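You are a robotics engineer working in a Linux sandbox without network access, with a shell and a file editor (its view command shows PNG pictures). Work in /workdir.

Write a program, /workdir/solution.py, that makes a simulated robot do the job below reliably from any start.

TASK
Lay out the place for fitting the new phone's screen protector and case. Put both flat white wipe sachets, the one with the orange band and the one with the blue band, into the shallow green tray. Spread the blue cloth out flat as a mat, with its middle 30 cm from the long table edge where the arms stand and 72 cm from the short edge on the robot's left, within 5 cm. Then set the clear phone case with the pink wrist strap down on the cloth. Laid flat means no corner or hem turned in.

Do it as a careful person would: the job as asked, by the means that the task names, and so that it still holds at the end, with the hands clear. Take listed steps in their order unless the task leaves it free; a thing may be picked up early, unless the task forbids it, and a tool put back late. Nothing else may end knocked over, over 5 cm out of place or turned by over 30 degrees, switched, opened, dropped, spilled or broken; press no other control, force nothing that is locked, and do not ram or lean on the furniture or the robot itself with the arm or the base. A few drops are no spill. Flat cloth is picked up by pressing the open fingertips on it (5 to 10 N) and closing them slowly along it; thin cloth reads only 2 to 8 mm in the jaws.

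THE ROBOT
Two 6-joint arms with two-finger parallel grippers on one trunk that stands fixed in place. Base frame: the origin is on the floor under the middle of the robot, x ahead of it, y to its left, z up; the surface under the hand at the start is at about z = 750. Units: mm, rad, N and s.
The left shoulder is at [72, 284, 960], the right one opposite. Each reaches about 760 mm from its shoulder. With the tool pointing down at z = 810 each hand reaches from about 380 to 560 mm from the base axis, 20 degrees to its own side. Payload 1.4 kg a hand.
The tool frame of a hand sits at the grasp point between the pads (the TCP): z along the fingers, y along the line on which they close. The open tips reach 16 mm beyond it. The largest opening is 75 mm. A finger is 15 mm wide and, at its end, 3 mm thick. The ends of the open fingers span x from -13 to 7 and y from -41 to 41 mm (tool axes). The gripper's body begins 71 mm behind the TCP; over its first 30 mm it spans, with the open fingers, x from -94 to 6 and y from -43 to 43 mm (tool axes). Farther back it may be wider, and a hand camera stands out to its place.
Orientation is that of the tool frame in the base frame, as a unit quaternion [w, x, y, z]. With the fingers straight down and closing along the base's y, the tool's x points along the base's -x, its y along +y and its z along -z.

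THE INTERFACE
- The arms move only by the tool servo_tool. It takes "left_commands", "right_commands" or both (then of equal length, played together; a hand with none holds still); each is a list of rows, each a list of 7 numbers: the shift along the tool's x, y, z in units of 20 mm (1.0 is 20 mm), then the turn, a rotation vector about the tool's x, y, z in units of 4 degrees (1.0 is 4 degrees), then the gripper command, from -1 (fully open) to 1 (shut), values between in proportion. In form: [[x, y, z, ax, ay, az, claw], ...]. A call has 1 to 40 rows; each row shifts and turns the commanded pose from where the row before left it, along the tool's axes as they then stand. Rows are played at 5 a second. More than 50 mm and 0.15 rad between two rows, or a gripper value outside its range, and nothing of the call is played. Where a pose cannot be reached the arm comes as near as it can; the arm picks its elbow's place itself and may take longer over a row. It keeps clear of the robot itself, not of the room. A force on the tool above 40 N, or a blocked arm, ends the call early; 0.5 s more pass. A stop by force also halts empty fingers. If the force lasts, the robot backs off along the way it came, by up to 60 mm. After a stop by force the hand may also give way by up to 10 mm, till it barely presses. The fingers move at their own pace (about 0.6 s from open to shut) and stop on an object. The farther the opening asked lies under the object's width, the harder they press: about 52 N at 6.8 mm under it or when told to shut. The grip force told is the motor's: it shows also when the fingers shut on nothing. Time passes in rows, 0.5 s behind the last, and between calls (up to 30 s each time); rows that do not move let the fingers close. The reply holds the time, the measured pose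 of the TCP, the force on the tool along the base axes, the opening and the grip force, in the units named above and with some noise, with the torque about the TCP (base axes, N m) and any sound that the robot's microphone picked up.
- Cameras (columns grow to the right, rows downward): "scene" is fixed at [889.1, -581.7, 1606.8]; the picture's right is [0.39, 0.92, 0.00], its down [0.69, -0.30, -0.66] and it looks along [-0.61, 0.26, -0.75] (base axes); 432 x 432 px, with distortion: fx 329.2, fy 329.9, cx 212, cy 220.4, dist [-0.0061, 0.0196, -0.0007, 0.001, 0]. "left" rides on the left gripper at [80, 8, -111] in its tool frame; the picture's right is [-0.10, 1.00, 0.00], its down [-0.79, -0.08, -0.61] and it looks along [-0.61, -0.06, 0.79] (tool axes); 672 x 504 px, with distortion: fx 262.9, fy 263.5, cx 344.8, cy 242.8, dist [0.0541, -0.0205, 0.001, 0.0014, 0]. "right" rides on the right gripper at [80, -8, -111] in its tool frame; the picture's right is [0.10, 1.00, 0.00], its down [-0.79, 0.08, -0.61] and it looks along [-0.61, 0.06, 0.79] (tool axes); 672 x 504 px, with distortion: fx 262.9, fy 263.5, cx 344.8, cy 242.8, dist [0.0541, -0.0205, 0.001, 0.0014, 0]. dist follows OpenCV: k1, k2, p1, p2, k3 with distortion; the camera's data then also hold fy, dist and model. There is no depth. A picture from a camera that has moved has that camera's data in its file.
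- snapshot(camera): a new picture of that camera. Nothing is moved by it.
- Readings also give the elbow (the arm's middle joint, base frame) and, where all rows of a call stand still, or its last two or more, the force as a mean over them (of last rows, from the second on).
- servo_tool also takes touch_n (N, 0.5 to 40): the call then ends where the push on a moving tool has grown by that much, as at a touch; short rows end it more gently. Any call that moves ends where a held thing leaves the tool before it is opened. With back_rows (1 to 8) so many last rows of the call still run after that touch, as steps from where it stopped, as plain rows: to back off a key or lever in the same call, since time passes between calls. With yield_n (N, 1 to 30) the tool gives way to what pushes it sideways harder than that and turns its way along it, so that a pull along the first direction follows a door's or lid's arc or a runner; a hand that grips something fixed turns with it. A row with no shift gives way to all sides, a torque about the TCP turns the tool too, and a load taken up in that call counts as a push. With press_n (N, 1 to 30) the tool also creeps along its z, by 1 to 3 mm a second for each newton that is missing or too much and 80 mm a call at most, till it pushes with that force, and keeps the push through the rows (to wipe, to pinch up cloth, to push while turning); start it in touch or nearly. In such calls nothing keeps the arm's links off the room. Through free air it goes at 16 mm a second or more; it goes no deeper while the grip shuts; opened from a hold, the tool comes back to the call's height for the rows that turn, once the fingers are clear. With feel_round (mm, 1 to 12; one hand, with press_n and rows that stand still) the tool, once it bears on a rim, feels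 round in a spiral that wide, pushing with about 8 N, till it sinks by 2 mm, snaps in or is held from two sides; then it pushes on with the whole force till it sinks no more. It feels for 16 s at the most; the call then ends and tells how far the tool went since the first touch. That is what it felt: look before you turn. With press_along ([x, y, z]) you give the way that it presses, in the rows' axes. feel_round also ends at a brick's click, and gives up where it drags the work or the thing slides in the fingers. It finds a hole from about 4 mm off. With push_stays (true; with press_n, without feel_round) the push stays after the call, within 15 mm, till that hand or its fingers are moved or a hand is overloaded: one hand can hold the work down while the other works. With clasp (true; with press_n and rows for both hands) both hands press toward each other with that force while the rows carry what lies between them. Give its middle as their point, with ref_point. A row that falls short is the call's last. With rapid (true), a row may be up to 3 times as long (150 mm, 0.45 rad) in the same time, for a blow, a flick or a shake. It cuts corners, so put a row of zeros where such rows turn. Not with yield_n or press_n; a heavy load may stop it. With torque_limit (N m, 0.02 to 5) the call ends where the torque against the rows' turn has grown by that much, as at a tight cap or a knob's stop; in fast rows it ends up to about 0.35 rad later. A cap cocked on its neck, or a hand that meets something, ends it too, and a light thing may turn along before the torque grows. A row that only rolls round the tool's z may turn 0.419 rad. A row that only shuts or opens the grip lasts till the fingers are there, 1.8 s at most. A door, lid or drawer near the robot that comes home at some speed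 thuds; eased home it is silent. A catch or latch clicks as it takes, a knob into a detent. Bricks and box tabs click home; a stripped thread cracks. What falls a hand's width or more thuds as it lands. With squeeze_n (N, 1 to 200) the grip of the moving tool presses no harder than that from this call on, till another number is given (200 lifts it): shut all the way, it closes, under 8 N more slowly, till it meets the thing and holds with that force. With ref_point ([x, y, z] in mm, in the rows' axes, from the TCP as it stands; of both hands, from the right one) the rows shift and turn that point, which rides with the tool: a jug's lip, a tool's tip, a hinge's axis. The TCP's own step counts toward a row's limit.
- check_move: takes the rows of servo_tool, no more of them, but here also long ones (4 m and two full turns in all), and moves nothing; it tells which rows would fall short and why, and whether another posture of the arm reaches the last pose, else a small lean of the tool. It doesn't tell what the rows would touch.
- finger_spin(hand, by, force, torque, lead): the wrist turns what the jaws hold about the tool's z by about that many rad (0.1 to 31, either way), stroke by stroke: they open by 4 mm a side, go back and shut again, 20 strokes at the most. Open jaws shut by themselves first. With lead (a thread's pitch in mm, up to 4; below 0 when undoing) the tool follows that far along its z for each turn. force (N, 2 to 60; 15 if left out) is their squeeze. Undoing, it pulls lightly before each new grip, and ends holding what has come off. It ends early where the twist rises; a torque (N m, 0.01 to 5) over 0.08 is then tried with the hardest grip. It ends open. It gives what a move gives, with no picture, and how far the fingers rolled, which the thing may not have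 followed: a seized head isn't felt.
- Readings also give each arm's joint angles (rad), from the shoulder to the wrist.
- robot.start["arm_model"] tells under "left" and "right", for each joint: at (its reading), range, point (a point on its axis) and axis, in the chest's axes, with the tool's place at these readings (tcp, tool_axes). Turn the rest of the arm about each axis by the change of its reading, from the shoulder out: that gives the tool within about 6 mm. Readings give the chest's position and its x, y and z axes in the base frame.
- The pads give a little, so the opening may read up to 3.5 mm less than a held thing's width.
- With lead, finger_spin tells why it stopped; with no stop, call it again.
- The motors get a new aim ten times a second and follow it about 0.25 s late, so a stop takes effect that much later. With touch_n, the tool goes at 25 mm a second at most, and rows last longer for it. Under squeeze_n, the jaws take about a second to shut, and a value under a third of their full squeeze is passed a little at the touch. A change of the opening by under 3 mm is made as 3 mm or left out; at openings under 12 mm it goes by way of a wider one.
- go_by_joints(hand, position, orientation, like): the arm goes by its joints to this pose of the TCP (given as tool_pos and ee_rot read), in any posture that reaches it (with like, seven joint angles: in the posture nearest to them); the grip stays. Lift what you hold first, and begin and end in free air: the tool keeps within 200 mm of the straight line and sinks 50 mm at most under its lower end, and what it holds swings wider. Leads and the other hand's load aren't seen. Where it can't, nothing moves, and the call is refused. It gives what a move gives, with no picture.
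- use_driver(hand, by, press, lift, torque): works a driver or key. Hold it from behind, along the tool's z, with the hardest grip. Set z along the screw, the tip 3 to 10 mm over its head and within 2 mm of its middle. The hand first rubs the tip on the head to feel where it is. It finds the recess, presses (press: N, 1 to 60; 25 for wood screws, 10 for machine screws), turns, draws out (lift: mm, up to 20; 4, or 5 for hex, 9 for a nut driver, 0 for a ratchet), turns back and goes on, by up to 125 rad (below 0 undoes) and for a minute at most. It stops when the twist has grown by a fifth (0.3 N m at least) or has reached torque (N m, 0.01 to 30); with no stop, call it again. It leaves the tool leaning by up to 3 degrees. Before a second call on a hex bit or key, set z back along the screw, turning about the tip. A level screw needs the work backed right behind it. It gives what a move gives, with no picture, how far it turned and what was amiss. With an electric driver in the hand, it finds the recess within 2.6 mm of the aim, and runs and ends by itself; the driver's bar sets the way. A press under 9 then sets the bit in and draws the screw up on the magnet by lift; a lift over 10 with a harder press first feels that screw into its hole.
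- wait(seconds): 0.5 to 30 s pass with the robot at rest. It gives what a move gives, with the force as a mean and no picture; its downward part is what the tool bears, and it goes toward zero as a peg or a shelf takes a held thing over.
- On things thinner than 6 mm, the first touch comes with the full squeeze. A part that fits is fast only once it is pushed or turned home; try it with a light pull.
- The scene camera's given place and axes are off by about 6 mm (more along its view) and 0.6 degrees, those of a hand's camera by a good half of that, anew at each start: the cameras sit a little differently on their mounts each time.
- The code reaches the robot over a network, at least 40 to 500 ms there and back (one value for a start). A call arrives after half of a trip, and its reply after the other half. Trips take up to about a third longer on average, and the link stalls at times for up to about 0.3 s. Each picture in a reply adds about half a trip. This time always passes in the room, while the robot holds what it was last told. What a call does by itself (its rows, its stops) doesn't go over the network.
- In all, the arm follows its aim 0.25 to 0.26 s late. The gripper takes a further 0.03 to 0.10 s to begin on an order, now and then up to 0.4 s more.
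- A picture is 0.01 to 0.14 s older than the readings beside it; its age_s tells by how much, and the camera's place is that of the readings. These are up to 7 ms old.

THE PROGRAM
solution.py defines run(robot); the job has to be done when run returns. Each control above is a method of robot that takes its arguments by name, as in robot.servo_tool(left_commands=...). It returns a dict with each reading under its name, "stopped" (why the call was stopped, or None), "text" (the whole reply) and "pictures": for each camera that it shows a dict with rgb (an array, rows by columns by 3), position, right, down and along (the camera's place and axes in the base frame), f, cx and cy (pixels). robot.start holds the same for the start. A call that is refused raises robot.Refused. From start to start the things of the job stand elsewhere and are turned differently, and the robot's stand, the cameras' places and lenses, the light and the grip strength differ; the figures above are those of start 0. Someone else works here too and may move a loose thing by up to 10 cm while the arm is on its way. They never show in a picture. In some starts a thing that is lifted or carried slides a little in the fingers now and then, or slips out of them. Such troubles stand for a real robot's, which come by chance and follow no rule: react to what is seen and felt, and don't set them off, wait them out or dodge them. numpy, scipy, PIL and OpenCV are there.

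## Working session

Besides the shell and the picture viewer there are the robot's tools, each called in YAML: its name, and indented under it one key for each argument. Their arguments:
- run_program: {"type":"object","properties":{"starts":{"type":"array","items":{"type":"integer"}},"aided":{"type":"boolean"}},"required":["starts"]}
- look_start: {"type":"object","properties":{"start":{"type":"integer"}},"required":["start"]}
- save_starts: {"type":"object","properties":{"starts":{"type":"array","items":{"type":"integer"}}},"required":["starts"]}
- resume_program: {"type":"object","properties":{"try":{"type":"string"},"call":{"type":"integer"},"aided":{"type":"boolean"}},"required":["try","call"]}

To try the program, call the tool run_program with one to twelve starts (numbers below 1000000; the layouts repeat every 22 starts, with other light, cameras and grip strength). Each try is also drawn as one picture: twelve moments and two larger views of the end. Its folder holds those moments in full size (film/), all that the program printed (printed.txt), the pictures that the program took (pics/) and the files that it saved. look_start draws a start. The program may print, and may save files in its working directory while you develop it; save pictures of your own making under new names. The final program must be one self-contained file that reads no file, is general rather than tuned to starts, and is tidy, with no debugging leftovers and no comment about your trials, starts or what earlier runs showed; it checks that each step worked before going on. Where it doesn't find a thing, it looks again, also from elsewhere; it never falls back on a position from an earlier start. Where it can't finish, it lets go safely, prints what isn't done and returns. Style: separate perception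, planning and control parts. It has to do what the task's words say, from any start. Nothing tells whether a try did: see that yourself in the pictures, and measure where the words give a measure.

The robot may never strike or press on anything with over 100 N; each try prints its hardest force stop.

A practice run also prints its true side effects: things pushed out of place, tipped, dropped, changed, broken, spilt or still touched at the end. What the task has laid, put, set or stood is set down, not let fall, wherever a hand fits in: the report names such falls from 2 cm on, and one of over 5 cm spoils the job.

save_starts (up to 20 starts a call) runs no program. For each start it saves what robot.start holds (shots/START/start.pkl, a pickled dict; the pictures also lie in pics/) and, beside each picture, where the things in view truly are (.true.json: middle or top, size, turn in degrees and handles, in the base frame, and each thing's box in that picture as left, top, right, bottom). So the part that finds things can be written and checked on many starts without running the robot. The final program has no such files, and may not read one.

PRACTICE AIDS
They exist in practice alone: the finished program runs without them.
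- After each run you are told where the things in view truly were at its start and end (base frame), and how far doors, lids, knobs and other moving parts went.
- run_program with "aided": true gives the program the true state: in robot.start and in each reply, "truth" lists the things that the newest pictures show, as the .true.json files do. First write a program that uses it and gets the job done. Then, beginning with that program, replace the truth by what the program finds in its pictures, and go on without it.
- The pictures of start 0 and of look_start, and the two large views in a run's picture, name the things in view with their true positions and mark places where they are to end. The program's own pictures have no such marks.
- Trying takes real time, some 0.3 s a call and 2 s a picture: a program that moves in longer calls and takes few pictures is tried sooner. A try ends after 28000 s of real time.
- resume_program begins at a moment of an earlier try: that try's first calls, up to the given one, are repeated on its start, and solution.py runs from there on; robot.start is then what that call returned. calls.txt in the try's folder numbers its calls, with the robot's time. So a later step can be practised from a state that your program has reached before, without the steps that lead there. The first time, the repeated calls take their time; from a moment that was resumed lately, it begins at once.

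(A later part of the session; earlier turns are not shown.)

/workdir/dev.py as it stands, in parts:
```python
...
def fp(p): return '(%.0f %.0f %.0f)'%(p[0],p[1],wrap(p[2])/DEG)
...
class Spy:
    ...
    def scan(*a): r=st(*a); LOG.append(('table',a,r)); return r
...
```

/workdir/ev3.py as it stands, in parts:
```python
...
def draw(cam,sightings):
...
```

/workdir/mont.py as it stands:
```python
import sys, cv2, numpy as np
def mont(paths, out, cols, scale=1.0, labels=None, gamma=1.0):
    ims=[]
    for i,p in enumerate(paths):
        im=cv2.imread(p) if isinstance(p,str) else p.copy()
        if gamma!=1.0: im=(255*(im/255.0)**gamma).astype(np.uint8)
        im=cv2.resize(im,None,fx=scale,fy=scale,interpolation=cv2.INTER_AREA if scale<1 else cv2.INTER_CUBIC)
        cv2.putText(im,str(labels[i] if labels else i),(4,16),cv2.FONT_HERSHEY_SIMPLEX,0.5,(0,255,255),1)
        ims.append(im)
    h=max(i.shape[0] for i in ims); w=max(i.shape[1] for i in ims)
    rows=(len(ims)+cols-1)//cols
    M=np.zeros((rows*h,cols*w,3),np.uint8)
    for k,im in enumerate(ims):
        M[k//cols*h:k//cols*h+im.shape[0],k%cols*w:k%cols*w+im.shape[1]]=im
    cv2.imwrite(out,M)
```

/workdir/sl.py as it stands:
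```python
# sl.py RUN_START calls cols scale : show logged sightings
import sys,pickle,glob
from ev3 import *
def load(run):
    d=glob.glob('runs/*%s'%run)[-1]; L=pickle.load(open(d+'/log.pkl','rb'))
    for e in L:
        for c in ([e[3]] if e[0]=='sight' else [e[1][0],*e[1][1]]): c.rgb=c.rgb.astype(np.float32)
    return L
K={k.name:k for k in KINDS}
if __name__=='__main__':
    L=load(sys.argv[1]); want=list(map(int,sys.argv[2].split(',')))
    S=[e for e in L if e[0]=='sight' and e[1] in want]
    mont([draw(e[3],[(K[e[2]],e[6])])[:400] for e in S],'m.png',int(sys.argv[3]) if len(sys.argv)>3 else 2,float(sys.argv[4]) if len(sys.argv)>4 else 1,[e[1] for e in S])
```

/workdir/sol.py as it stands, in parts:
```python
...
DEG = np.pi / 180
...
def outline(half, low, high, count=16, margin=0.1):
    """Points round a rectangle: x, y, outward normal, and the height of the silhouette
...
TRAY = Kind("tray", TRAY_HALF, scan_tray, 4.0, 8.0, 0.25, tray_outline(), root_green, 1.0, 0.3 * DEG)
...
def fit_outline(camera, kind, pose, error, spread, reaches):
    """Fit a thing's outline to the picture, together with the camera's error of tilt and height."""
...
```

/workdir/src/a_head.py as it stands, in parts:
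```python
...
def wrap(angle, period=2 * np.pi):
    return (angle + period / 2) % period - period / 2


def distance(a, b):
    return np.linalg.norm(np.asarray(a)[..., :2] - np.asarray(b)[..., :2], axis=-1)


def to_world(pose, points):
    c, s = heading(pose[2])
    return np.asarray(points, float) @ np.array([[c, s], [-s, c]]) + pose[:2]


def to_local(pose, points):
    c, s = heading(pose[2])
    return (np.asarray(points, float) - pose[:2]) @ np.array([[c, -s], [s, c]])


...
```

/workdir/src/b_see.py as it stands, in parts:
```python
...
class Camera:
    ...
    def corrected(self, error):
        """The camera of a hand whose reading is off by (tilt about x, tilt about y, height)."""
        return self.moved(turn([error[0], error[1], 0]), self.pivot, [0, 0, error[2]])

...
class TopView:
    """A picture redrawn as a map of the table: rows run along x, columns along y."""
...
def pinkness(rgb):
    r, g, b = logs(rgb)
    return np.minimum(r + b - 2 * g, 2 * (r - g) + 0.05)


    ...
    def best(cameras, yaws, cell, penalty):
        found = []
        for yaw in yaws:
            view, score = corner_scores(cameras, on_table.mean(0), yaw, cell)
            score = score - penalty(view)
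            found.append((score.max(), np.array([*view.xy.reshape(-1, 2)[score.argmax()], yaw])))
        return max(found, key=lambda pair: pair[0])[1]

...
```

```bash
cd /workdir && sed -n '/^ 27 /,/^ 53 /p;/^138 /,/^149 /p' runs/018_start7/out.txt | cut -c1-130; python3 sl.py 018_start18 88,97,114 3 0.8; cp m.png m1.png; ls runs/018_start18/film; python3 - <<'EOF'
import glob,cv2
from mont import *
f=sorted(glob.glob('runs/018_start18/film/*'))
mont([f[k] for k in (6,7,8,9,10,11)],'m2.png',3,1.25,[f[k][-12:] for k in (6,7,8,9,10,11)],gamma=.7)
a,b=cv2.imread('m1.png'),cv2.imread('m2.png'); w=max(a.shape[1],b.shape[1])
cv2.imwrite('m.png',np.vstack([np.pad(x,((0,0),(0,w-x.shape[1]),(0,0))) for x in (a,b)]))
EOF
```

```text
 27  see tray (487 -102 131) e[4.4 0.9 2.1] 0.75/0.83 guess (486 -78 130)
    chose left (458 -126 h4 y-49 p30.0 s0.0)
 29 l  4r (457 -125 h19 y-49 p29.3 s-0.1) w49.0 F[ 9 -8  0]  
 30 l  1r (456 -125 h20 y-49 p29.5 s-0.3) w49.0 F[ 8 -8 -2]  
 31 l  1r (454 -122 h21 y-49 p28.4 s-0.2) w49.0 F[ 1  1 -3]  
 32 l  1r (456 -125 h27 y-49 p29.4 s-0.2) w49.0 F[-2  4 -3]  
 33  see tray NONE guess (487 -102 131)
    find tray (490 -86 135)
    chose left (463 -112 h4 y-45 p22.0 s0.0)
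 36 l  3r (463 -122 h44 y-46 p24.2 s-0.8) w49.0 F[-1  2  0]  
 37 l  2r (465 -113 h32 y-45 p22.2 s-0.3) w49.0 F[-4  3  0]  
 38  see tray NONE guess (490 -86 135)
    find tray (490 -86 135)
    chose left (463 -112 h4 y-45 p22.0 s0.0)
 41 l  1r (464 -113 h28 y-45 p22.0 s-0.2) w49.0 F[ 1 -2  2]  
 42  see tray (491 -108 133) e[ 5.1 -0.2 -0. ] 0.75/0.82 guess (490 -86 135)
    chose left (463 -133 h4 y-47 p30.0 s0.0)
!!! SETBACK 43 the tray was not seen under the hand
Setback: the tray was not seen under the hand
 44 l 16r (480 53 h15 y2 p20.6 s0.7) w49.0 F[ 5 -4 -1]  
 45 l  1r (482 54 h26 y3 p21.4 s0.4) w49.0 F[ 8 -5 -2]  
 46 l  4r (487 51 h16 y3 p22.5 s-0.4) w49.0 F[-2  1  2]  
 47 l  4r (488 50 h15 y3 p22.6 s-0.6) w61.9 F[0 0 1]  
 48 l  5r (483 54 h41 y3 p21.2 s0.5) w61.9 F[-5  3 -2]  
 49 l  2r (483 55 h54 y3 p21.2 s0.5) w61.9 F[-1  2 -2]  
 50 l 17r (265 331 h291 y9 p17.4 s-0.6) w61.9 F[ 2 -1  0]  
    find sachet with the orange band (463 67 0)
    chose right (463 67 h0 y90 p22.0 s0.0) (463 -133 h4 y-47 p22.0 s0.0)
 53 r 21r (464 61 h73 y89 p22.2 s-0.6) w75.1 F[-11  -8   0]  
138  see case (755 -127 179) e[-1.1  1.9 -8.9] 0.44/0.60 guess (757 -125 178)
140 r  3r (726 -144 h18 y-92 p-0.7 s37.2) w25.8 F[11  2  2]  
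141 r  5r (722 -145 h12 y-91 p-0.4 s36.4) w0.0 F[-2  0  0] squeeze_n=200 
142 r  4r (718 -147 h13 y-91 p-0.1 s35.2) w0.0 F[-3  0 -3]  
143 r  3r (712 -148 h19 y-91 p0.4 s33.5) w0.0 F[-1  0 -2]  
144 r  2r (713 -148 h30 y-91 p0.5 s33.7) w0.0 F[ 6  1 -3]  
!!! SETBACK 144 the case was not gripped
Setback: the case was not gripped
145 r  3r (711 -147 h54 y-91 p0.5 s33.5) w0.0 F[-2  0 -3]  
146 r 20r (269 -332 h294 y-9 p19.0 s1.1) w0.0 F[-2  0 -3]  
    find case (70 -545 120)
    chose right (31 -521 h0 y-150 p0.0 s0.0) (37 -472 h120 y-150 p0.0 s0.0) (263 -611 h120 y-75 p0.0 s0.0) (241 -529 h0 y-75 p0.0 
149 r 23r (27 -525 h72 y-149 p0.7 s0.4) w26.2 F[ 2 -1  2]   heard: thud
00_0s.png
01_17s.png
02_35s.png
03_52s.png
04_71s.png
05_90s.png
06_111s.png
07_129s.png
08_152s.png
09_179s.png
10_202s.png
11_236s.png
```

View /workdir/m.png

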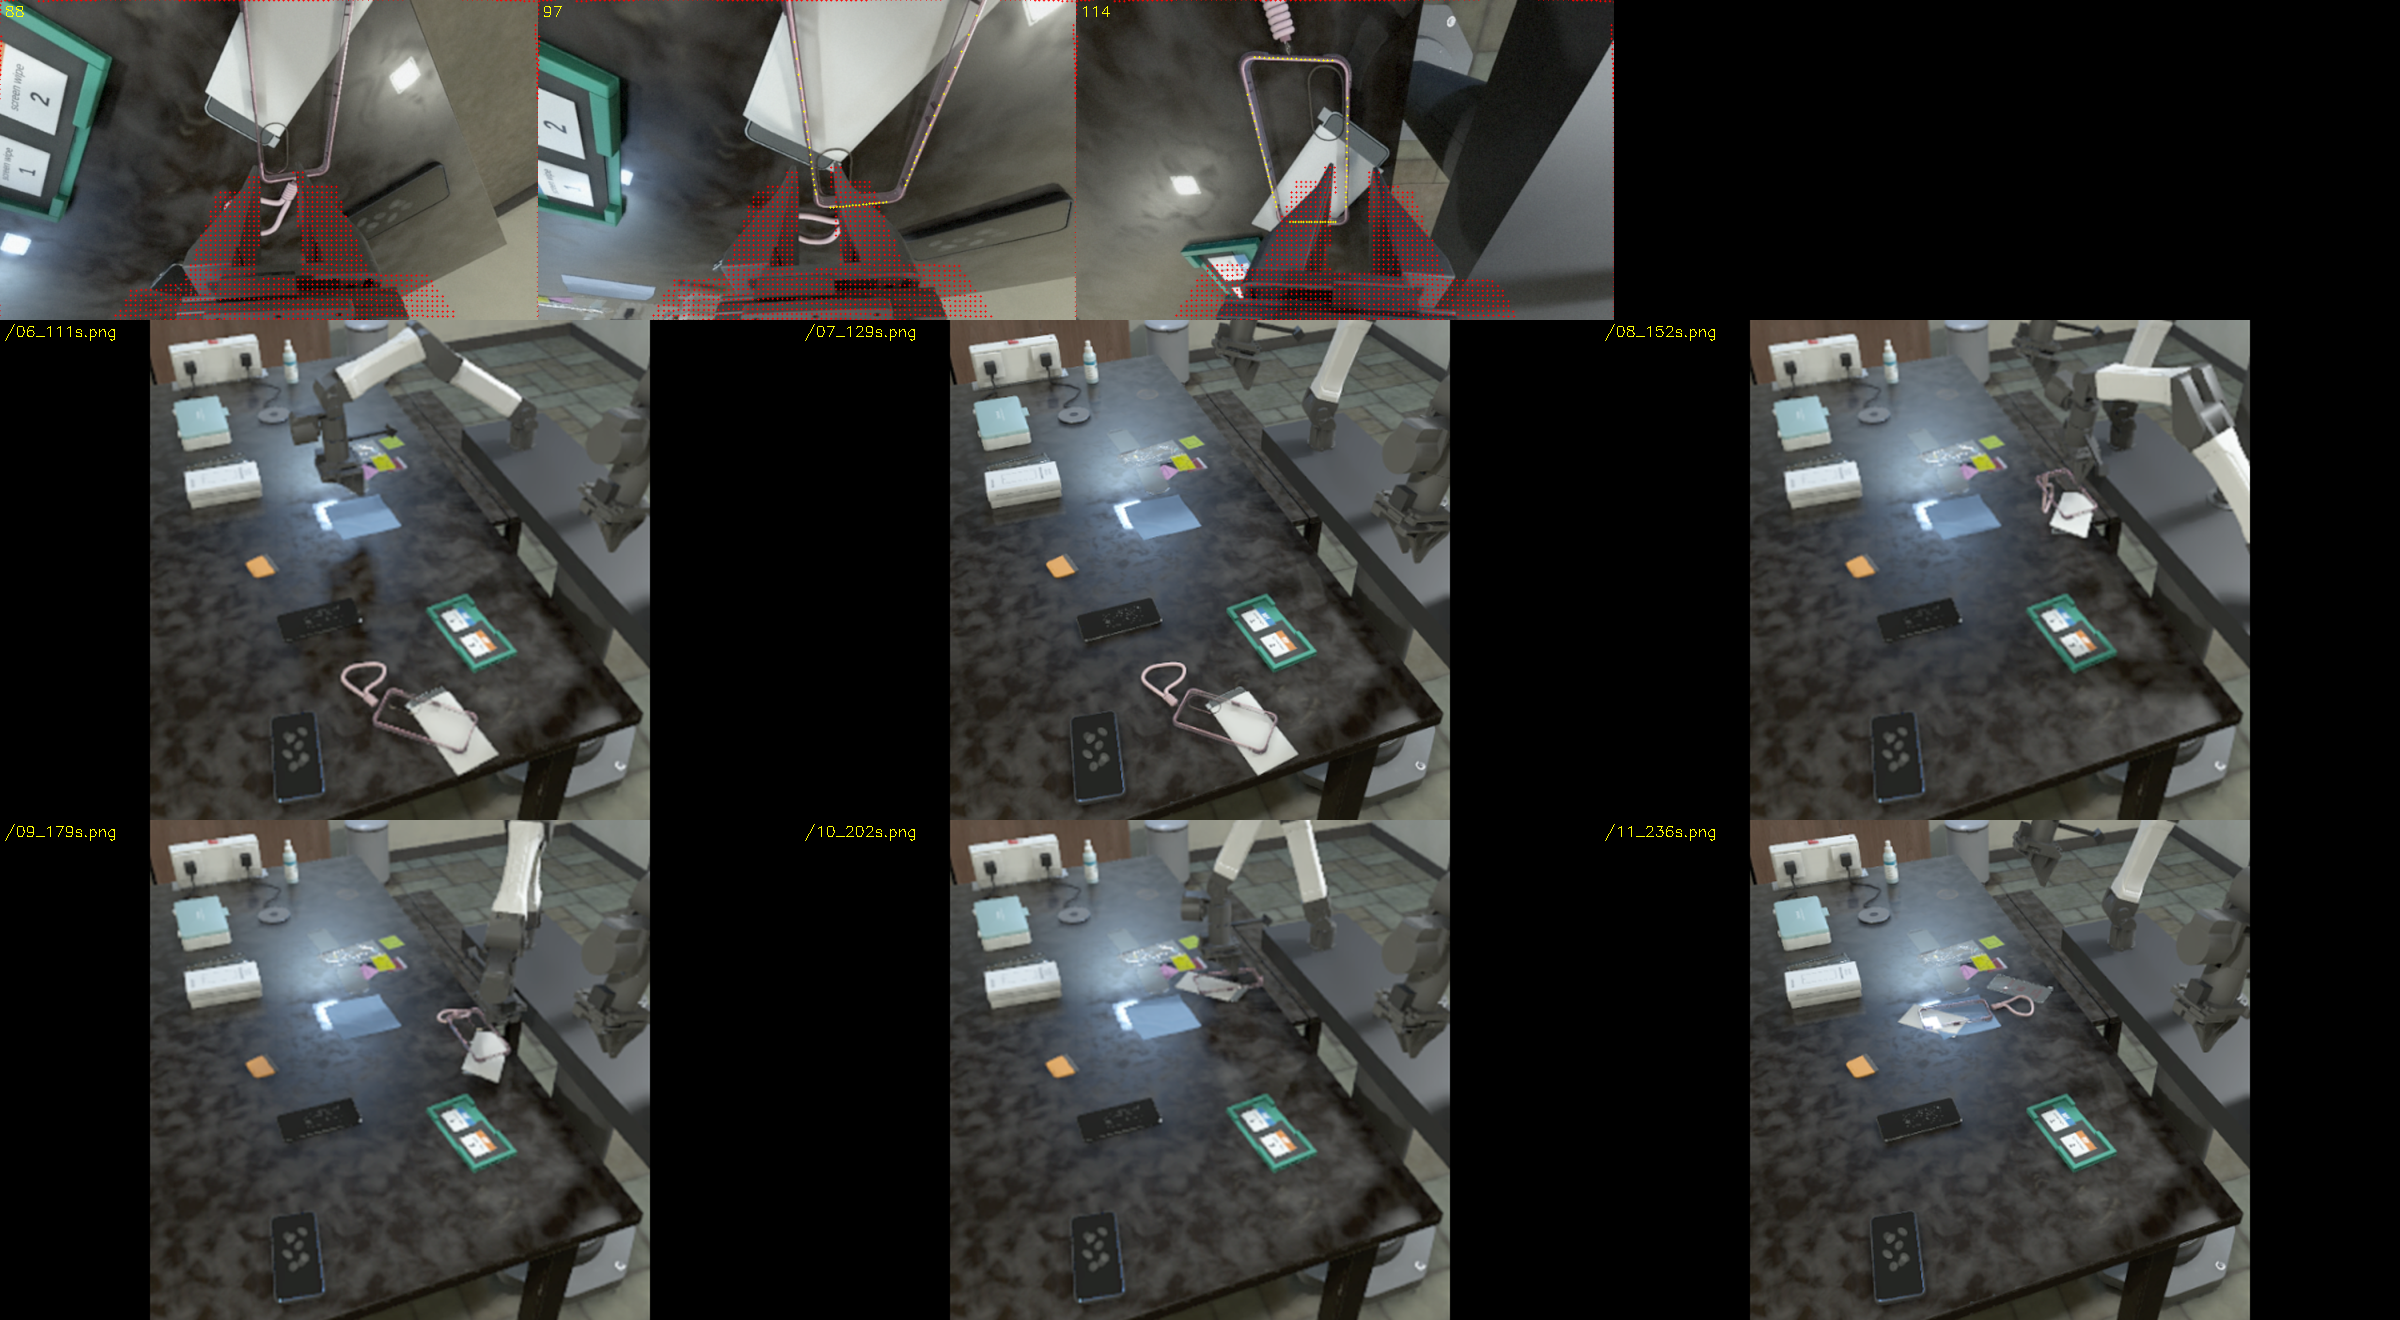

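```bash
cd /workdir && cat > dbg.py <<'EOF'
# dbg.py RUN_START calls : refit logged sightings, verbosely
import sys
from sl import *
from dev import fp
L=load(sys.argv[1]); want=list(map(int,sys.argv[2].split(','))); ims=[]
for e in L:
    if e[0]=='sight' and e[1] in want and (len(sys.argv)<4 or sys.argv[3] in e[2]):
        _,n,name,cam,guess,err,s=e; k=K[name]; best=None
        for reaches in ((10,6,3,2,1),(26,18,12,7,4,2,1)):
            f=fit_outline(cam,k,guess,err,np.array([.03,.03,6]),reaches)
            print(n,name,'prior',err*[57,57,1],f and (fp(f.pose),f.error*[57,57,1],round(f.found,2),round(f.in_view,2)))
            if f and (best is None or f.found>best.found): best=f
        ims.append(draw(cam,[(k,best)])[:420])
mont(ims,'m.png',2,1)
EOF
python3 dbg.py 018_start7 33,38,67 ; cp m.png m1.png; python3 dbg.py 018_start18 88; python3 -c "
import cv2
a,b=cv2.imread('m1.png'),cv2.imread('m.png'); a[420:,672:]=b[:420,:672]; cv2.imwrite('m.png',a)"
```

```text
33 tray prior [3.7 0.9 1.1] ('(490 -107 131)', array([ 2.4, -2.9, -7.9]), np.float64(0.5), np.float64(0.79))
33 tray prior [3.7 0.9 1.1] ('(492 -103 129)', array([  4.9,  -3.9, -11.1]), np.float64(0.47), np.float64(0.78))
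38 tray prior [4.  0.7 1.8] ('(495 -118 142)', array([-9.5, -0.1,  8.2]), np.float64(0.57), np.float64(0.95))
38 tray prior [4.  0.7 1.8] ('(496 -98 129)', array([ 5.7, -5.2, -8.3]), np.float64(0.49), np.float64(0.82))
67 tray prior [ 0.6  1.9 -4.8] None
67 tray prior [ 0.6  1.9 -4.8] None
88 case prior [ 1.8 -4.4 -3. ] None
88 case prior [ 1.8 -4.4 -3. ] ('(558 342 -133)', array([ 1.6, -9.2, 22.3]), np.float64(0.65), np.float64(0.68))
```

View /workdir/m.png

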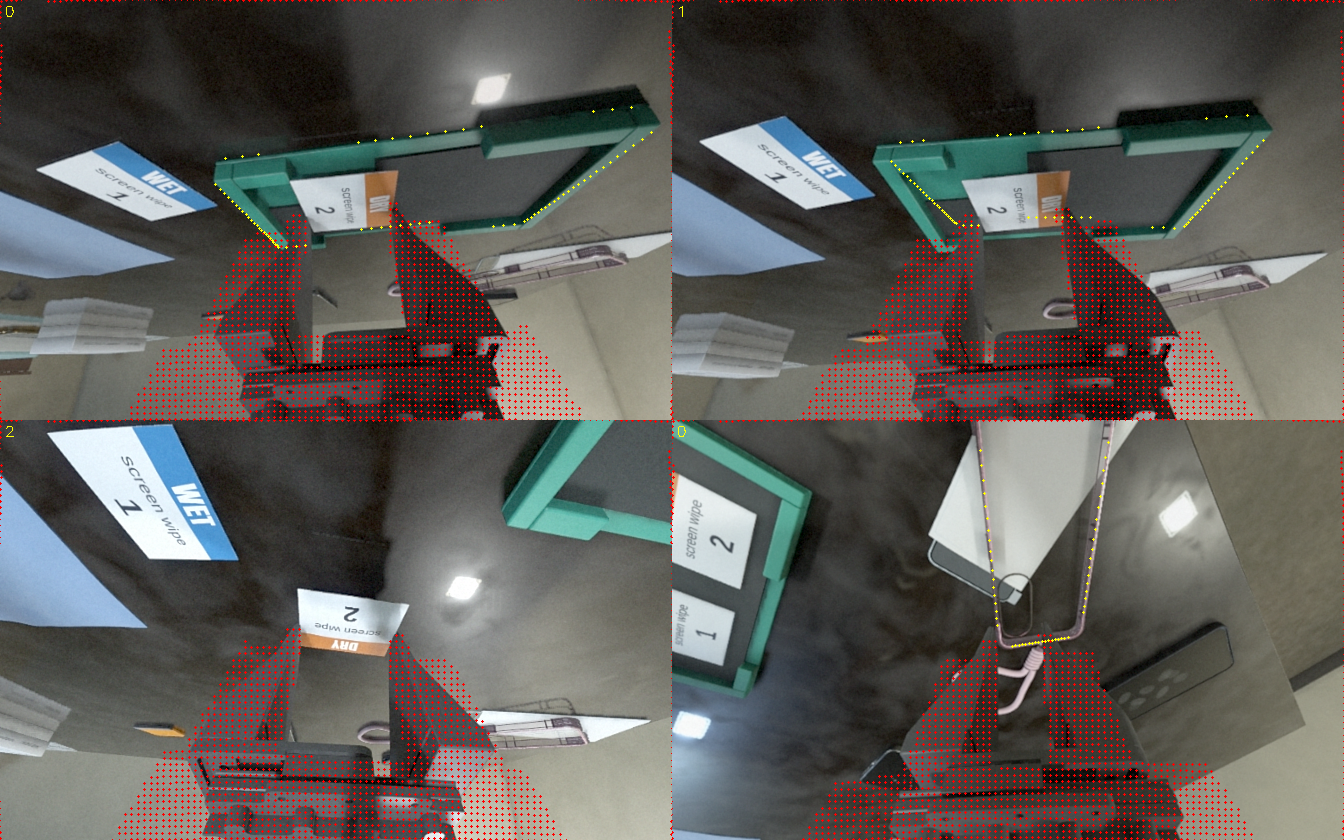

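```bash
cd /workdir && grep -n '' runs/018_start12/out.txt | cut -d: -f2- | cut -c1-140 | awk '/survey/{f=1} f' | sed -n 1,100p
```

```text
    survey {'orange band': '(331 355 90)', 'e blue band': '(235 184 -75)', 'tray': '(446 178 100)', 'cloth': '(340 -50 0)', 'case': '(565 38
    chose left (331 355 h0 y0 p0.0 s0.0) (408 171 h4 y-80 p0.0 s0.0)
 13 l  8r (328 350 h75 y0 p0.5 s-0.3) w74.5 F[-6 -2  0]  
 14  see orange band (338 352 84) e[-1.4 -3.9 -6.2] 1.00/1.00 guess (331 355 90)
 16 l  2r (339 354 h22 y-6 p0.2 s-0.4) w74.5 F[-2  0  1]  
 17  see orange band (337 352 83) e[-1.1 -3.6 -5.4] 1.00/1.00 guess (338 352 84)
 19 l  4r (342 353 h-2 y-7 p0.4 s0.0) w74.5 F[1 0 1]  
 20 l  4r (342 353 h-5 y-7 p0.3 s0.5) w74.2 F[-1 -1 10] press_n=10 
 21 l 11r (342 354 h-5 y-7 p0.3 s0.7) w54.0 F[ 1  0 10] squeeze_n=25 
 22 l  7r (333 352 h9 y-7 p-1.3 s0.1) w54.0 F[ 0 -1 -2]  
 23 l  4r (335 353 h29 y-7 p-1.0 s0.3) w54.0 F[ 0  0 -2]  
 24 l 23r (412 171 h36 y-79 p0.4 s1.0) w54.0 F[-4  3  1]  
 25 l  1r (410 171 h29 y-80 p0.0 s0.4) w54.0 F[-7  4  2]  
 26  see tray (448 178 97) e[-2.2 -1.7 -5.5] 0.80/0.83 guess (446 178 100)
 27 l  2r (409 173 h24 y-83 p-0.3 s-0.8) w54.0 F[1 0 0]  
 28 l  1r (407 174 h21 y-83 p-0.3 s-0.8) w54.0 F[ 3 -1 -2]  
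 29 l  1r (410 172 h27 y-83 p0.1 s0.1) w54.0 F[ 5 -2 -3]  
 30 l  4r (415 170 h15 y-83 p0.9 s1.2) w54.0 F[0 0 2]  
 31 l  4r (415 170 h14 y-83 p0.9 s1.2) w67.0 F[0 1 1]  
 32 l  5r (409 173 h44 y-83 p0.0 s-0.2) w67.0 F[ 2 -1 -3]  
 33 l  2r (408 174 h54 y-83 p0.0 s-0.2) w67.0 F[ 0  0 -2]  
 34 l 11r (448 175 h179 y-18 p1.2 s-0.2) w0.0 F[-8  3 -3]  
 35  see tray (448 182 98) e[-1.2 -2.5 -8.5] 0.92/0.92 guess (448 178 97)
 35  see orange band (410 170 7) e[-3.3 -1.8 -9.5] 1.00/1.00 guess (411 176 8)
    chose left (235 184 h0 y15 p-12.0 s0.0) (486 186 h4 y-82 p-12.0 s0.0)
 37 l  9r (235 182 h65 y15 p-12.4 s0.5) w74.8 F[ 4 -3 -1]  
 38  see e blue band (236 184 -88) e[-1.1 -2.7 -8.1] 1.00/1.00 guess (235 184 -75)
    chose left (235 184 h0 y2 p-12.0 s0.0) (486 186 h4 y-82 p-12.0 s0.0)
 40 l  2r (236 181 h26 y4 p-11.5 s-0.7) w74.8 F[0 1 2]  
 41 l  1r (233 186 h20 y2 p-12.2 s0.1) w74.8 F[-2  0  2]  
 42  see e blue band (234 185 -88) e[-0.8 -2.5 -7.1] 1.00/1.00 guess (236 184 -88)
 44 l  4r (237 184 h-4 y2 p-11.7 s0.0) w74.8 F[-3  1  3]  
 45 l  4r (237 184 h-5 y2 p-11.9 s0.2) w74.5 F[-1  0 10] press_n=10 
 46 l 11r (237 185 h-6 y1 p-12.1 s0.7) w54.0 F[1 1 9] squeeze_n=25 
 47 l  7r (234 187 h13 y1 p-12.4 s0.7) w54.0 F[ 1  1 -3]  
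 48 l  4r (232 188 h29 y1 p-12.7 s0.8) w54.0 F[ 1  0 -4]  
 49 l 27r (480 177 h35 y-79 p-11.1 s0.7) w18.4 F[ 4 -2  0]  stopped in row 27 (left hand): the held thing left the tool; the commanded pose 
!!! SETBACK 49 the left hand was stopped: stopped in row 27 (left hand): the held thing left the tool; the commanded pose is now the measure
Setback: the left hand was stopped: stopped in row 27 (left hand): the held thing left the tool; the commanded pose is now the measured one
 50 l 26r (233 185 h27 y1 p-12.6 s0.6) w0.0 F[ 1 -2 -1]  
 51 l  4r (236 184 h8 y1 p-11.5 s0.1) w0.0 F[-1 -1  1]  
 52 l  4r (236 184 h8 y1 p-11.5 s0.1) w13.0 F[ 1 -1  2]  
 53 l  5r (232 186 h49 y1 p-12.6 s0.5) w13.0 F[ 1  0 -2]  
 54 l  1r (230 187 h55 y1 p-12.6 s0.6) w13.0 F[ 0  0 -2]  
 55 l 10r (268 328 h287 y9 p17.4 s-0.1) w13.0 F[ 0 -1 -3]  
    find sachet with the blue band (451 172 -150)
 57 l 10r (446 183 h178 y-17 p0.9 s-0.2) w0.0 F[-13   4  -4]  
 58  see tray (447 180 98) e[-1.1 -2.6 -8.7] 0.93/0.93 guess (448 182 98)
 58  see orange band (412 171 7) e[-2.4 -2.8 -8. ] 0.77/1.00 guess (409 169 7)
 58  see e blue band (471 178 -164) e[ -0.5  -6.4 -12. ] 0.95/1.00 guess (450 170 -150)
 59 l 10r (273 329 h288 y8 p17.0 s0.2) w0.0 F[ 4 -2  3]  
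    chose right (340 -50 h0 y30 p0.0 s0.0) (428 -120 h0 y30 p0.0 s0.0) (497 -222 h0 y30 p0.0 s0.0)
 61 r 15r (339 -50 h73 y30 p0.2 s-0.1) w40.0 F[-7 -6  1]  
 62  see cloth (356 -41 8) e[ 0.1 -2.5 -1.4] 0.75/0.79 guess (340 -50 0)
    chose right (355 -41 h0 y30 p0.0 s0.0) (437 -119 h0 y30 p0.0 s0.0) (497 -222 h0 y30 p0.0 s0.0)
 64 r  2r (353 -40 h22 y30 p-0.1 s0.1) w40.0 F[-7 -5  2]  
 65  see cloth (356 -45 8) e[-0.1 -2.4 -0. ] 0.70/0.75 guess (356 -41 8)
 67 r  4r (358 -42 h4 y30 p-0.1 s0.3) w40.0 F[-3 -1  3]  
 68 r  3r (358 -42 h3 y30 p-0.1 s0.4) w40.0 F[-1  0  7] press_n=4.0 
 69 r 13r (436 -112 h1 y30 p0.7 s1.1) w40.2 F[-4  1  6] press_n=4.0 
 70 r 15r (499 -220 h0 y30 p0.6 s0.2) w40.2 F[2 2 4] press_n=4.0 
 71 r  6r (493 -227 h29 y30 p-1.6 s-0.4) w40.0 F[ 0  1 -2]  
 72 r  3r (494 -228 h52 y30 p-1.8 s-0.4) w40.0 F[ 0  0 -3]  
    chose right (497 -222 h0 y0 p0.0 s0.0) (497 -222 h0 y0 p0.0 s0.0) (497 -222 h0 y0 p0.0 s0.0)
 74 r  5r (498 -222 h71 y0 p0.1 s-1.1) w40.0 F[-7 -1 -2]  
 75  see cloth (491 -226 6) e[0.3 2.2 2.1] 0.80/0.80 guess (497 -222 8)
 77 r  2r (492 -223 h31 y-2 p1.0 s0.5) w40.0 F[-3  0  1]  
 78 r  1r (492 -223 h28 y-2 p0.7 s0.2) w40.0 F[-12  -1   1]  
 79 r  1r (491 -225 h23 y-2 p0.2 s0.2) w40.0 F[-3  0  0]  
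 80  see cloth (491 -226 5) e[0.6 2.9 4.3] 0.76/0.78 guess (491 -226 6)
 82 r  2r (484 -227 h40 y-2 p-1.9 s-0.3) w40.0 F[ 0  1 -2]  
 83 r  1r (486 -227 h57 y-2 p-1.4 s-0.1) w40.0 F[-4  0 -2]  
!!! SETBACK 83 no hand can reach it
 84 r 12r (271 -332 h290 y-9 p17.8 s0.1) w40.0 F[ 0  2 -4]  
    chose left (556 340 h0 y-40 p15.0 s0.0) (506 336 h120 y-40 p15.0 s0.0) (268 -117 h120 y-120 p15.0 s0.0) (310 -44 h0 y-120 p15.0 s0.0)
 86 l 12r (550 346 h75 y-39 p15.1 s0.2) w25.9 F[-12  -1  -1]  
 87  see case (573 382 -136) e[-1.4 -3.6 -2.4] 0.58/0.68 guess (565 385 -130)
 89 l  2r (562 337 h20 y-46 p15.2 s-0.0) w25.9 F[6 1 0]  
 90 l  1r (557 337 h15 y-46 p14.6 s-0.5) w25.9 F[ 4  1 -1]  
 91 l  1r (557 337 h18 y-46 p14.6 s-0.4) w25.9 F[5 1 0]  
 92 l  1r (560 337 h19 y-46 p14.9 s0.1) w25.9 F[13  1 -2]  
 93  see case (573 383 -136) e[-0.9 -4.8 -5.1] 0.53/0.56 guess (573 382 -136)
 95 l  4r (564 339 h13 y-46 p15.9 s0.8) w25.9 F[-1  0  1]  
 96 l  5r (564 339 h13 y-46 p16.1 s0.8) w0.0 F[0 0 1] squeeze_n=200 
 97 l  4r (560 338 h18 y-46 p15.2 s-0.0) w0.0 F[-11  -1   0]  
 98 l  2r (558 339 h23 y-46 p14.8 s-0.6) w0.0 F[ 0  0 -2]  
 99 l  2r (560 339 h29 y-46 p14.9 s-0.4) w0.0 F[-5 -1 -2]  
!!! SETBACK 99 the case was not gripped
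Setback: the case was not gripped
100 l  3r (558 339 h52 y-46 p14.7 s-0.6) w0.0 F[ 4  0 -4]  
101 l 13r (269 333 h293 y8 p18.1 s-0.2) w0.0 F[ 2 -1  0]  
    find case (565 385 -130)
!!! SETBACK 102 no hand can reach it
    chose left (556 341 h2 y-40 p15.0 s10.0) (507 337 h120 y-40 p15.0 s10.0) (268 -117 h120 y-120 p15.0 s0.0) (310 -44 h0 y-120 p15.0 s0.0)
104 l 13r (549 346 h75 y-39 p14.7 s10.2) w25.9 F[-12  -1   0]  
105  see case (571 385 -136) e[-0.9 -4.  -3.9] 0.61/0.68 guess (565 385 -130)
107 l  2r (565 340 h23 y-46 p15.9 s11.0) w25.9 F[1 0 1]  
108 l  1r (561 341 h21 y-46 p15.3 s10.2) w25.9 F[3 0 1]  
109  see case (571 384 -136) e[-0.9 -4.9 -4.5] 0.51/0.54 guess (571 385 -136)
111 l  4r (556 339 h3 y-47 p14.8 s9.7) w25.9 F[-6  0  2]  
```

```bash
cd /workdir && cat > ev6.py <<'EOF'
import sys,glob
from sl import *
from dev import fp
from multiprocessing import Pool
def one(r):
    out=[]
    for e in load(r):
        if e[0]!='sight': continue
        _,n,name,cam,guess,err,s=e; k=K[name]
        if k.band: continue
        v=TopView(cam.corrected(err),guess,130+k.half[1],k.cell,k.height); c=k.scan(v)
        line='%s %3d %-5s scan %.2f %.2f '%(r[4:],n,name,c[0][0],c[1][0])
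        if s: line+='d%2.0f yaw%3.0f | '%(distance(c[0][1],s.pose),wrap(c[0][1][2]-s.pose[2],np.pi/2)/DEG)
        else: line+='NONE %s| '%fp(c[0][1])
        if k is not TRAY:
          for div in (1,3,6):
            f=fit_outline(cam,k,s.pose if s else c[0][1],err,np.array([.03,.03,6])/div,(10,6,3,2,1))
            line+='%s %.2f '%((f.error-err)*[57,57,1],f.found/f.in_view) if f else 'None '
        out.append(line)
    return out
if __name__=='__main__':
    R=sum(Pool(2).map(one,sys.argv[2:]),[])
    for l in sorted(R,key=lambda l:l.split()[2]):
        if sys.argv[1] in l: print(l)
EOF
OMP_NUM_THREADS=1 python3 ev6.py ' c' 018_start5 018_start7 018_start12 018_start18 | awk 'NR<=26 || NR%2==0' ; OMP_NUM_THREADS=1 python3 ev6.py 'tray' 018_start5 018_start7 | cut -c1-70
```

```text
start5 104 case  scan 0.41 0.25 d11 yaw  0 | [-1.4 -1.1  3. ] 0.94 [-0.5 -0.4  4.2] 0.96 [-0.1 -0.1  5. ] 0.96 
start5 107 case  scan 0.34 0.19 d 5 yaw  1 | [-1.2 -1.   0.6] 0.98 [-0.8 -0.4  1.6] 0.98 [-0.2 -0.1  1.9] 1.00 
start5 123 case  scan 0.49 0.19 d 7 yaw  0 | [ 1.8 -1.3  3.4] 0.87 [ 2.  -0.2  4. ] 0.87 [ 2. -0.  4.] 0.87 
start5 127 case  scan 0.39 0.20 d 8 yaw  0 | [ 0.5 -2.2  4.3] 0.90 [ 0.8 -0.5  5.7] 0.90 [ 0.8 -0.1  5.9] 0.90 
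start7 134 case  scan 0.37 0.23 d 2 yaw -3 | [-0.4 -0.3 -1.3] 0.96 [-0.1 -0.  -0.4] 0.96 [-0.   0.  -0.2] 0.96 
start7 138 case  scan 0.33 0.20 d 5 yaw -4 | [-1.4  0.8  0.7] 0.61 [-2.5  0.1 -0.7] 0.77 [-1.9  0.2 -0.7] 0.66 
start7 150 case  scan 0.13 0.13 NONE (10 -636 40)| [-0.6 -0.1 11.2] 0.43 [-0.  -0.  12.6] 0.47 [-0.  -0.  12.8] 0.42 
start7 155 case  scan 0.41 0.22 d 8 yaw -2 | [ 3.6 -1.6  0.7] 0.83 [ 3.3 -0.3  2.6] 0.87 [ 3.2 -0.1  2.9] 0.85 
start7 158 case  scan 0.28 0.18 d27 yaw -2 | [0.9 0.5 2.7] 0.88 [0.  0.3 3.7] 0.77 [0.1 0.1 3.2] 0.82 
start7 161 case  scan 0.31 0.18 d 2 yaw -2 | [0.9 0.4 0.8] 0.97 [0.6 0.1 0.9] 0.97 [0.2 0.  1.2] 0.97 
start7 177 case  scan 0.44 0.16 d 1 yaw -0 | [ 0.4 -0.6  1.4] 0.89 [ 0.2 -0.3  1.4] 0.90 [ 0.1 -0.1  1.4] 0.90 
start7 183 case  scan 0.46 0.18 d 2 yaw  0 | [ 0.1 -0.6  1.1] 0.92 [ 0.1 -0.3  1.2] 0.92 [ 0.  -0.1  1.2] 0.92 
start12  87 case  scan 0.49 0.28 d 7 yaw  1 | [-1.4  0.8  3.7] 0.86 [-0.2  0.   1.4] 0.84 [-0. -0.  1.] 0.84 
start12  93 case  scan 0.42 0.34 d 5 yaw  1 | [-0.7 -0.2  0.8] 0.95 [-0.3 -0.2  0.2] 0.95 [-0.1 -0.1  0.1] 0.97 
start12 105 case  scan 0.50 0.25 d 3 yaw  1 | [-0.5  0.4  0.8] 0.90 [-0.2  0.2 -0.1] 0.90 [-0.1  0.1 -0.3] 0.90 
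start12 109 case  scan 0.43 0.25 d 5 yaw  1 | [-0.3 -0.4 -0.1] 0.95 [-0.2 -0.2 -0.1] 0.95 [-0.1 -0.1 -0.1] 0.95 
start12 125 case  scan 0.58 0.28 d 3 yaw -3 | [-0.6 -0.2  1.2] 0.97 [-0.5 -0.1  1.1] 0.97 [-0.3 -0.1  0.9] 0.97 
start12 131 case  scan 0.46 0.24 d 2 yaw -3 | [-0.4  0.1  0.9] 0.88 [-0.1 -0.   0.8] 0.88 [-0.  -0.   0.6] 0.88 
start12 144 case  scan 0.63 0.36 d 8 yaw  2 | [ 0.5  0.  -3.3] 0.89 [ 0.1 -0.1 -2.5] 0.89 [ 0.  -0.1 -2.3] 0.89 
start12 148 case  scan 0.52 0.24 d 1 yaw  3 | [ 1.  -0.8 -1.9] 0.89 [ 0.3 -0.3 -1.8] 0.89 [ 0.1 -0.1 -1.7] 0.89 
start12 151 case  scan 0.52 0.23 d 2 yaw  2 | [ 1.   0.6 -2.6] 0.96 [ 0.1  0.1 -0.9] 0.93 [-0.   0.  -0.6] 0.93 
start12 167 case  scan 0.43 0.20 d13 yaw -0 | [3.4 2.7 1.8] 1.00 [0.2 3.1 4.3] 0.98 [0.  2.9 4.2] 0.96 
start12 173 case  scan 0.39 0.17 d 7 yaw  1 | [-0.8 -3.3  0.8] 1.00 [-0.1 -3.5  0.3] 1.00 [-0.  -3.6  0.1] 1.00 
start18  88 case  scan 0.15 0.14 NONE (526 352 -135)| [-0.2 -4.7 25.2] 0.96 [-0.  -4.7 25. ] 0.96 [-0.  -4.7 24.9] 0.96 
start18  94 case  scan 0.39 0.19 d12 yaw -2 | [ 0.2 -1.2  3.7] 0.88 [-0.  -0.4  4.5] 0.88 [-0.  -0.1  4.6] 0.88 
start18  97 case  scan 0.35 0.20 d12 yaw -2 | [ 0.3 -1.5  1.5] 0.97 [ 0.1 -1.3  1.8] 0.97 [ 0.1 -1.4  1.8] 0.95 
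start18 118 case  scan 0.38 0.18 d 0 yaw  1 | [-0.6 -0.4 -1.1] 0.96 [-0.6 -0.2 -0.8] 0.96 [-0.3 -0.  -0.8] 0.96 
start18 134 case  scan 0.31 0.21 d 2 yaw  0 | [-0.3  1.6  0.8] 0.96 [-0.1  0.3  0.3] 0.98 [-0.   0.1  0.1] 0.98 
start18 141 case  scan 0.29 0.16 d 2 yaw  1 | [1.  0.2 0.6] 0.96 [0.9 0.2 0.7] 0.96 [1.  0.  0.4] 0.96 
start18 163 case  scan 0.35 0.18 d 5 yaw  0 | [0.1 0.2 1.7] 1.00 [0.2 0.9 1.3] 1.00 [ 0.  -0.   1.2] 1.00 
start5  80 cloth scan 0.68 0.29 d11 yaw  3 | [-0.5 -5.8  7.4] 0.98 [-0.1 -5.8  7.3] 0.98 [-0.  -5.8  7.3] 0.98 
start5  94 cloth scan 0.80 0.45 d 9 yaw -1 | [-0.2 -4.6  2.4] 0.91 [-0.1 -5.   1.7] 0.91 [-0.  -0.1  4.7] 0.93 
start5 116 cloth scan 0.71 0.43 d14 yaw -4 | [ 4.9 -7.7 -5.6] 0.96 [ 4.8 -7.5 -5. ] 0.96 [ 0.1 -0.   5. ] 0.79 
start5 127 cloth scan 0.81 0.38 d 3 yaw -0 | [ 3.6 -6.2 -3.3] 0.89 [ 0.1 -0.1  0.2] 0.93 [ 0. -0.  0.] 0.91 
start7 110 cloth scan 0.75 0.31 d 9 yaw  1 | [-1.2 -3.7  7.1] 0.95 [-0.4 -3.8  6.9] 0.97 [-0.1 -4.2  6.4] 0.97 
start7 123 cloth scan 0.82 0.43 d 5 yaw  2 | [ 0.4 -3.3  4.4] 0.90 [-0.  -0.3  5.4] 0.91 [-0.  -0.1  5.5] 0.90 
start7 170 cloth scan 0.79 0.42 d 9 yaw  4 | [ 4.6 -6.  -7.2] 0.96 [ 4.5 -5.8 -6.8] 0.96 [ 0.1 -2.8  0. ] 0.89 
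start7 183 cloth scan 0.85 0.39 d14 yaw -1 | [ 0.2 -5.  -3.4] 0.96 [-0.  -0.3 -0.2] 0.95 [-0.  -0.  -0.1] 0.95 
start12  65 cloth scan 0.83 0.43 d 3 yaw  2 | [-0.1 -2.4 -0. ] 0.93 [ 0.  -1.9  0.3] 0.95 [-0.  -2.3  0. ] 0.93 
start12  80 cloth scan 0.80 0.56 d 4 yaw -0 | [0.8 2.9 4.3] 0.98 [0.1 2.7 4.1] 1.00 [0.  2.7 4.1] 1.00 
start12 167 cloth scan 0.82 0.41 d20 yaw -2 | [ 6.  -0.  -9.5] 0.97 [  6.9   0.1 -10.6] 0.93 [  6.7   0.  -10.5] 0.93 
start18  64 cloth scan 0.84 0.39 d 6 yaw  2 | [ 2.2 -0.1 -6.8] 0.91 [ 1.7 -0.1 -6.5] 0.91 [ 0.1 -0.  -6.1] 0.90 
start18  77 cloth scan 0.85 0.48 d 9 yaw -1 | [ 0.7  3.5 -3.7] 1.00 [ 0.1  3.6 -3.4] 1.00 [ 0.   0.1 -5.7] 0.91 
start18 150 cloth scan 0.47 0.43 d10 yaw  9 | [ 0.  -2.5  6.9] 0.85 [ 0.  -2.3  6.9] 0.85 [ 0.  -0.2  7.5] 0.84 
start18 163 cloth scan 0.62 0.41 d 7 yaw -0 | [ 6.3 -1.  -6.9] 0.87 [ 0.1 -1.2 -1.4] 0.82 [ 0.  -0.1 -0.3] 0.82 
start5   5 tray  scan 0.92 0.47 d 1 yaw -2 | 
start5   7 tray  scan 0.75 0.41 d 1 yaw -2 | 
start5   9 tray  scan 0.85 0.46 d 0 yaw -2 | 
start5  40 tray  scan 0.64 0.31 d 1 yaw -2 | 
start5  48 tray  scan 0.92 0.48 d 3 yaw -2 | 
start5  64 tray  scan 0.65 0.34 d 3 yaw -2 | 
start5  74 tray  scan 0.91 0.46 d 2 yaw -2 | 
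start5 125 tray  scan 0.95 0.46 d 0 yaw -2 | 
start7   5 tray  scan 0.65 0.47 d 2 yaw -1 | 
start7   7 tray  scan 0.96 0.48 d 1 yaw -1 | 
start7   9 tray  scan 0.75 0.44 d 0 yaw -1 | 
start7  27 tray  scan 0.64 0.34 d 5 yaw -1 | 
start7  33 tray  scan 0.42 0.30 NONE (500 -104 130)| 
start7  38 tray  scan 0.59 0.35 NONE (492 -104 130)| 
start7  42 tray  scan 0.62 0.33 d 7 yaw -3 | 
start7  67 tray  scan 0.15 0.15 NONE (489 50 130)| 
start7  72 tray  scan 0.74 0.33 d 2 yaw -0 | 
start7  80 tray  scan 0.77 0.36 d 2 yaw -1 | 
start7  96 tray  scan 0.66 0.35 d 2 yaw -2 | 
start7 103 tray  scan 0.71 0.37 d 5 yaw -2 | 
start7 180 tray  scan 0.76 0.34 d 2 yaw -2 | 
```

```bash
cd /workdir && python3 - <<'EOF'
from sl import *
L=load('018_start18'); ims=[]
for e in L:
    if e[0]=='sight' and e[1] in (88,94):
        _,n,name,cam,guess,err,s=e; k=K[name]
        v=TopView(cam.corrected(err),guess,170,1.0,k.height)
        im=(255*(v.rgb[...,::-1]/255)**.7).astype(np.uint8).copy()
        for p in to_world(np.array([572,334,-133*DEG]),k.outline[:,:2]):
            q=to_local(v.frame,p)+v.half; cv2.circle(im,(int(q[1]),int(q[0])),0,(0,255,255),-1)
        ims+=[im,cv2.cvtColor((np.clip(pinkness(v.rgb),0,.15)/.15*255).astype(np.uint8),cv2.COLOR_GRAY2BGR)]
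        print(cam.position,err*[57,57,1])
mont(ims,'m.png',4,1.1)
EOF
```

```text
[488.3 344.7 947.6] [ 1.8 -4.4 -3. ]
[484.1 378.1 926.2] [ 2.4 -4.3 -0.4]
```

View /workdir/m.png

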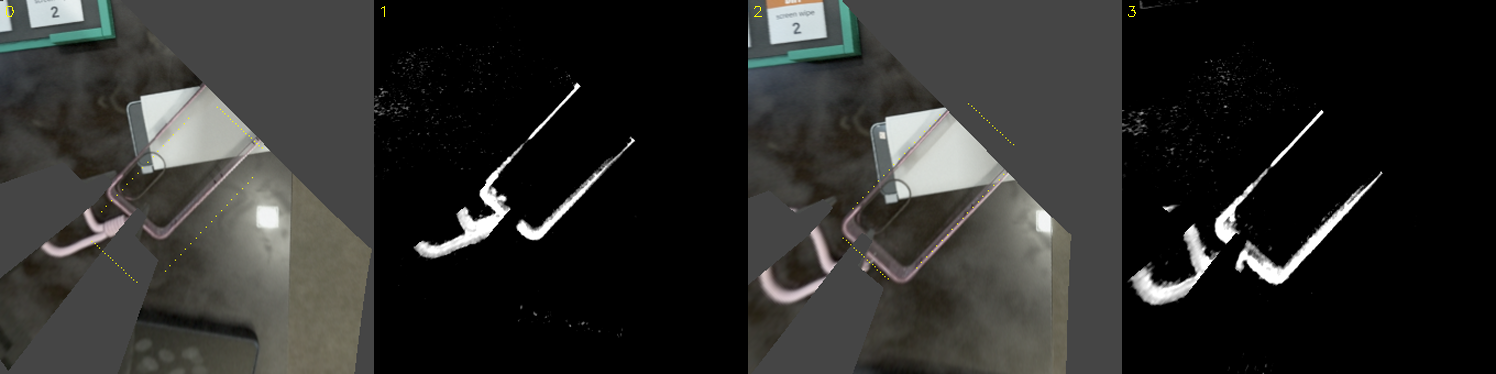

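```bash
cd /workdir/runs/018_start18 && python3 - <<'EOF'
import json,glob
for f in sorted(glob.glob('pics/*_left.json')):
    J=json.load(open(f)); print(f,{k:J[k] for k in J if k in('age_s','position','time')})
EOF
sed -n 100,116p calls.txt | cut -c1-220; grep -n '^ 8[0-9] ' out.txt | cut -c1-120
```

```text
pics/000_left.json {'position': [223.5, 143.5, 1072.0], 'age_s': 0.03}
pics/006_left.json {'position': [323.2, 209.9, 1053.0], 'age_s': 0.045}
pics/008_left.json {'position': [394.0, 275.7, 1053.8], 'age_s': 0.036}
pics/011_left.json {'position': [320.5, 146.2, 1049.8], 'age_s': 0.048}
pics/017_left.json {'position': [216.3, 305.5, 976.0], 'age_s': 0.031}
pics/020_left.json {'position': [230.9, 308.4, 921.3], 'age_s': 0.032}
pics/032_left.json {'position': [355.5, 213.7, 930.0], 'age_s': 0.057}
pics/042_left.json {'position': [339.1, 201.6, 1054.7], 'age_s': 0.026}
pics/046_left.json {'position': [231.3, 162.2, 963.6], 'age_s': 0.031}
pics/050_left.json {'position': [235.6, 156.4, 907.2], 'age_s': 0.036}
pics/061_left.json {'position': [336.4, 127.5, 914.4], 'age_s': 0.054}
pics/072_left.json {'position': [335.9, 204.9, 1053.1], 'age_s': 0.027}
pics/105_left.json {'position': [488.3, 344.7, 947.6], 'age_s': 0.056}
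pics/112_left.json {'position': [484.1, 378.1, 926.2], 'age_s': 0.053}
pics/116_left.json {'position': [492.5, 379.6, 876.3], 'age_s': 0.03}
pics/187_left.json {'position': [336.6, 214.5, 1058.6], 'age_s': 0.055}
100 140.0 s servo_tool
101 141.6 s servo_tool
102 143.0 s servo_tool
103 144.1 s servo_tool
104 146.3 s servo_tool
105 152.1 s servo_tool
106 154.9 s servo_tool
107 156.3 s servo_tool
108 157.9 s servo_tool
109 159.5 s servo_tool
110 160.5 s servo_tool
111 165.7 s servo_tool
112 165.8 s check_move
113 169.6 s servo_tool
114 169.7 s snapshot
115 169.9 s check_move
116 170.9 s servo_tool
80: 80 r  1r (485 -297 h20 y-3 p-0.3 s-0.1) w40.2 F[2 1 1]  
81: 81  see cloth (487 -293 5) e[ 1.5  4.  -2. ] 0.75/0.76 guess (487 -296 6)
82: 83 r  2r (478 -296 h41 y-3 p-2.4 s-0.2) w40.2 F[-2  0 -1]  
83: 84 r  1r (478 -297 h57 y-3 p-2.1 s-0.2) w40.2 F[-7  1 -1]  
85: 85 r 11r (268 -330 h290 y-9 p17.4 s0.4) w40.2 F[ 0  1 -3]  
87: 87 l 13r (549 297 h66 y-40 p-0.7 s9.0) w26.1 F[ 4 -1  0]  
88: 88  see case NONE guess (565 343 -130)
91: 89 l 13r (266 332 h280 y8 p16.9 s0.5) w26.1 F[ 0  1 -4]  
```

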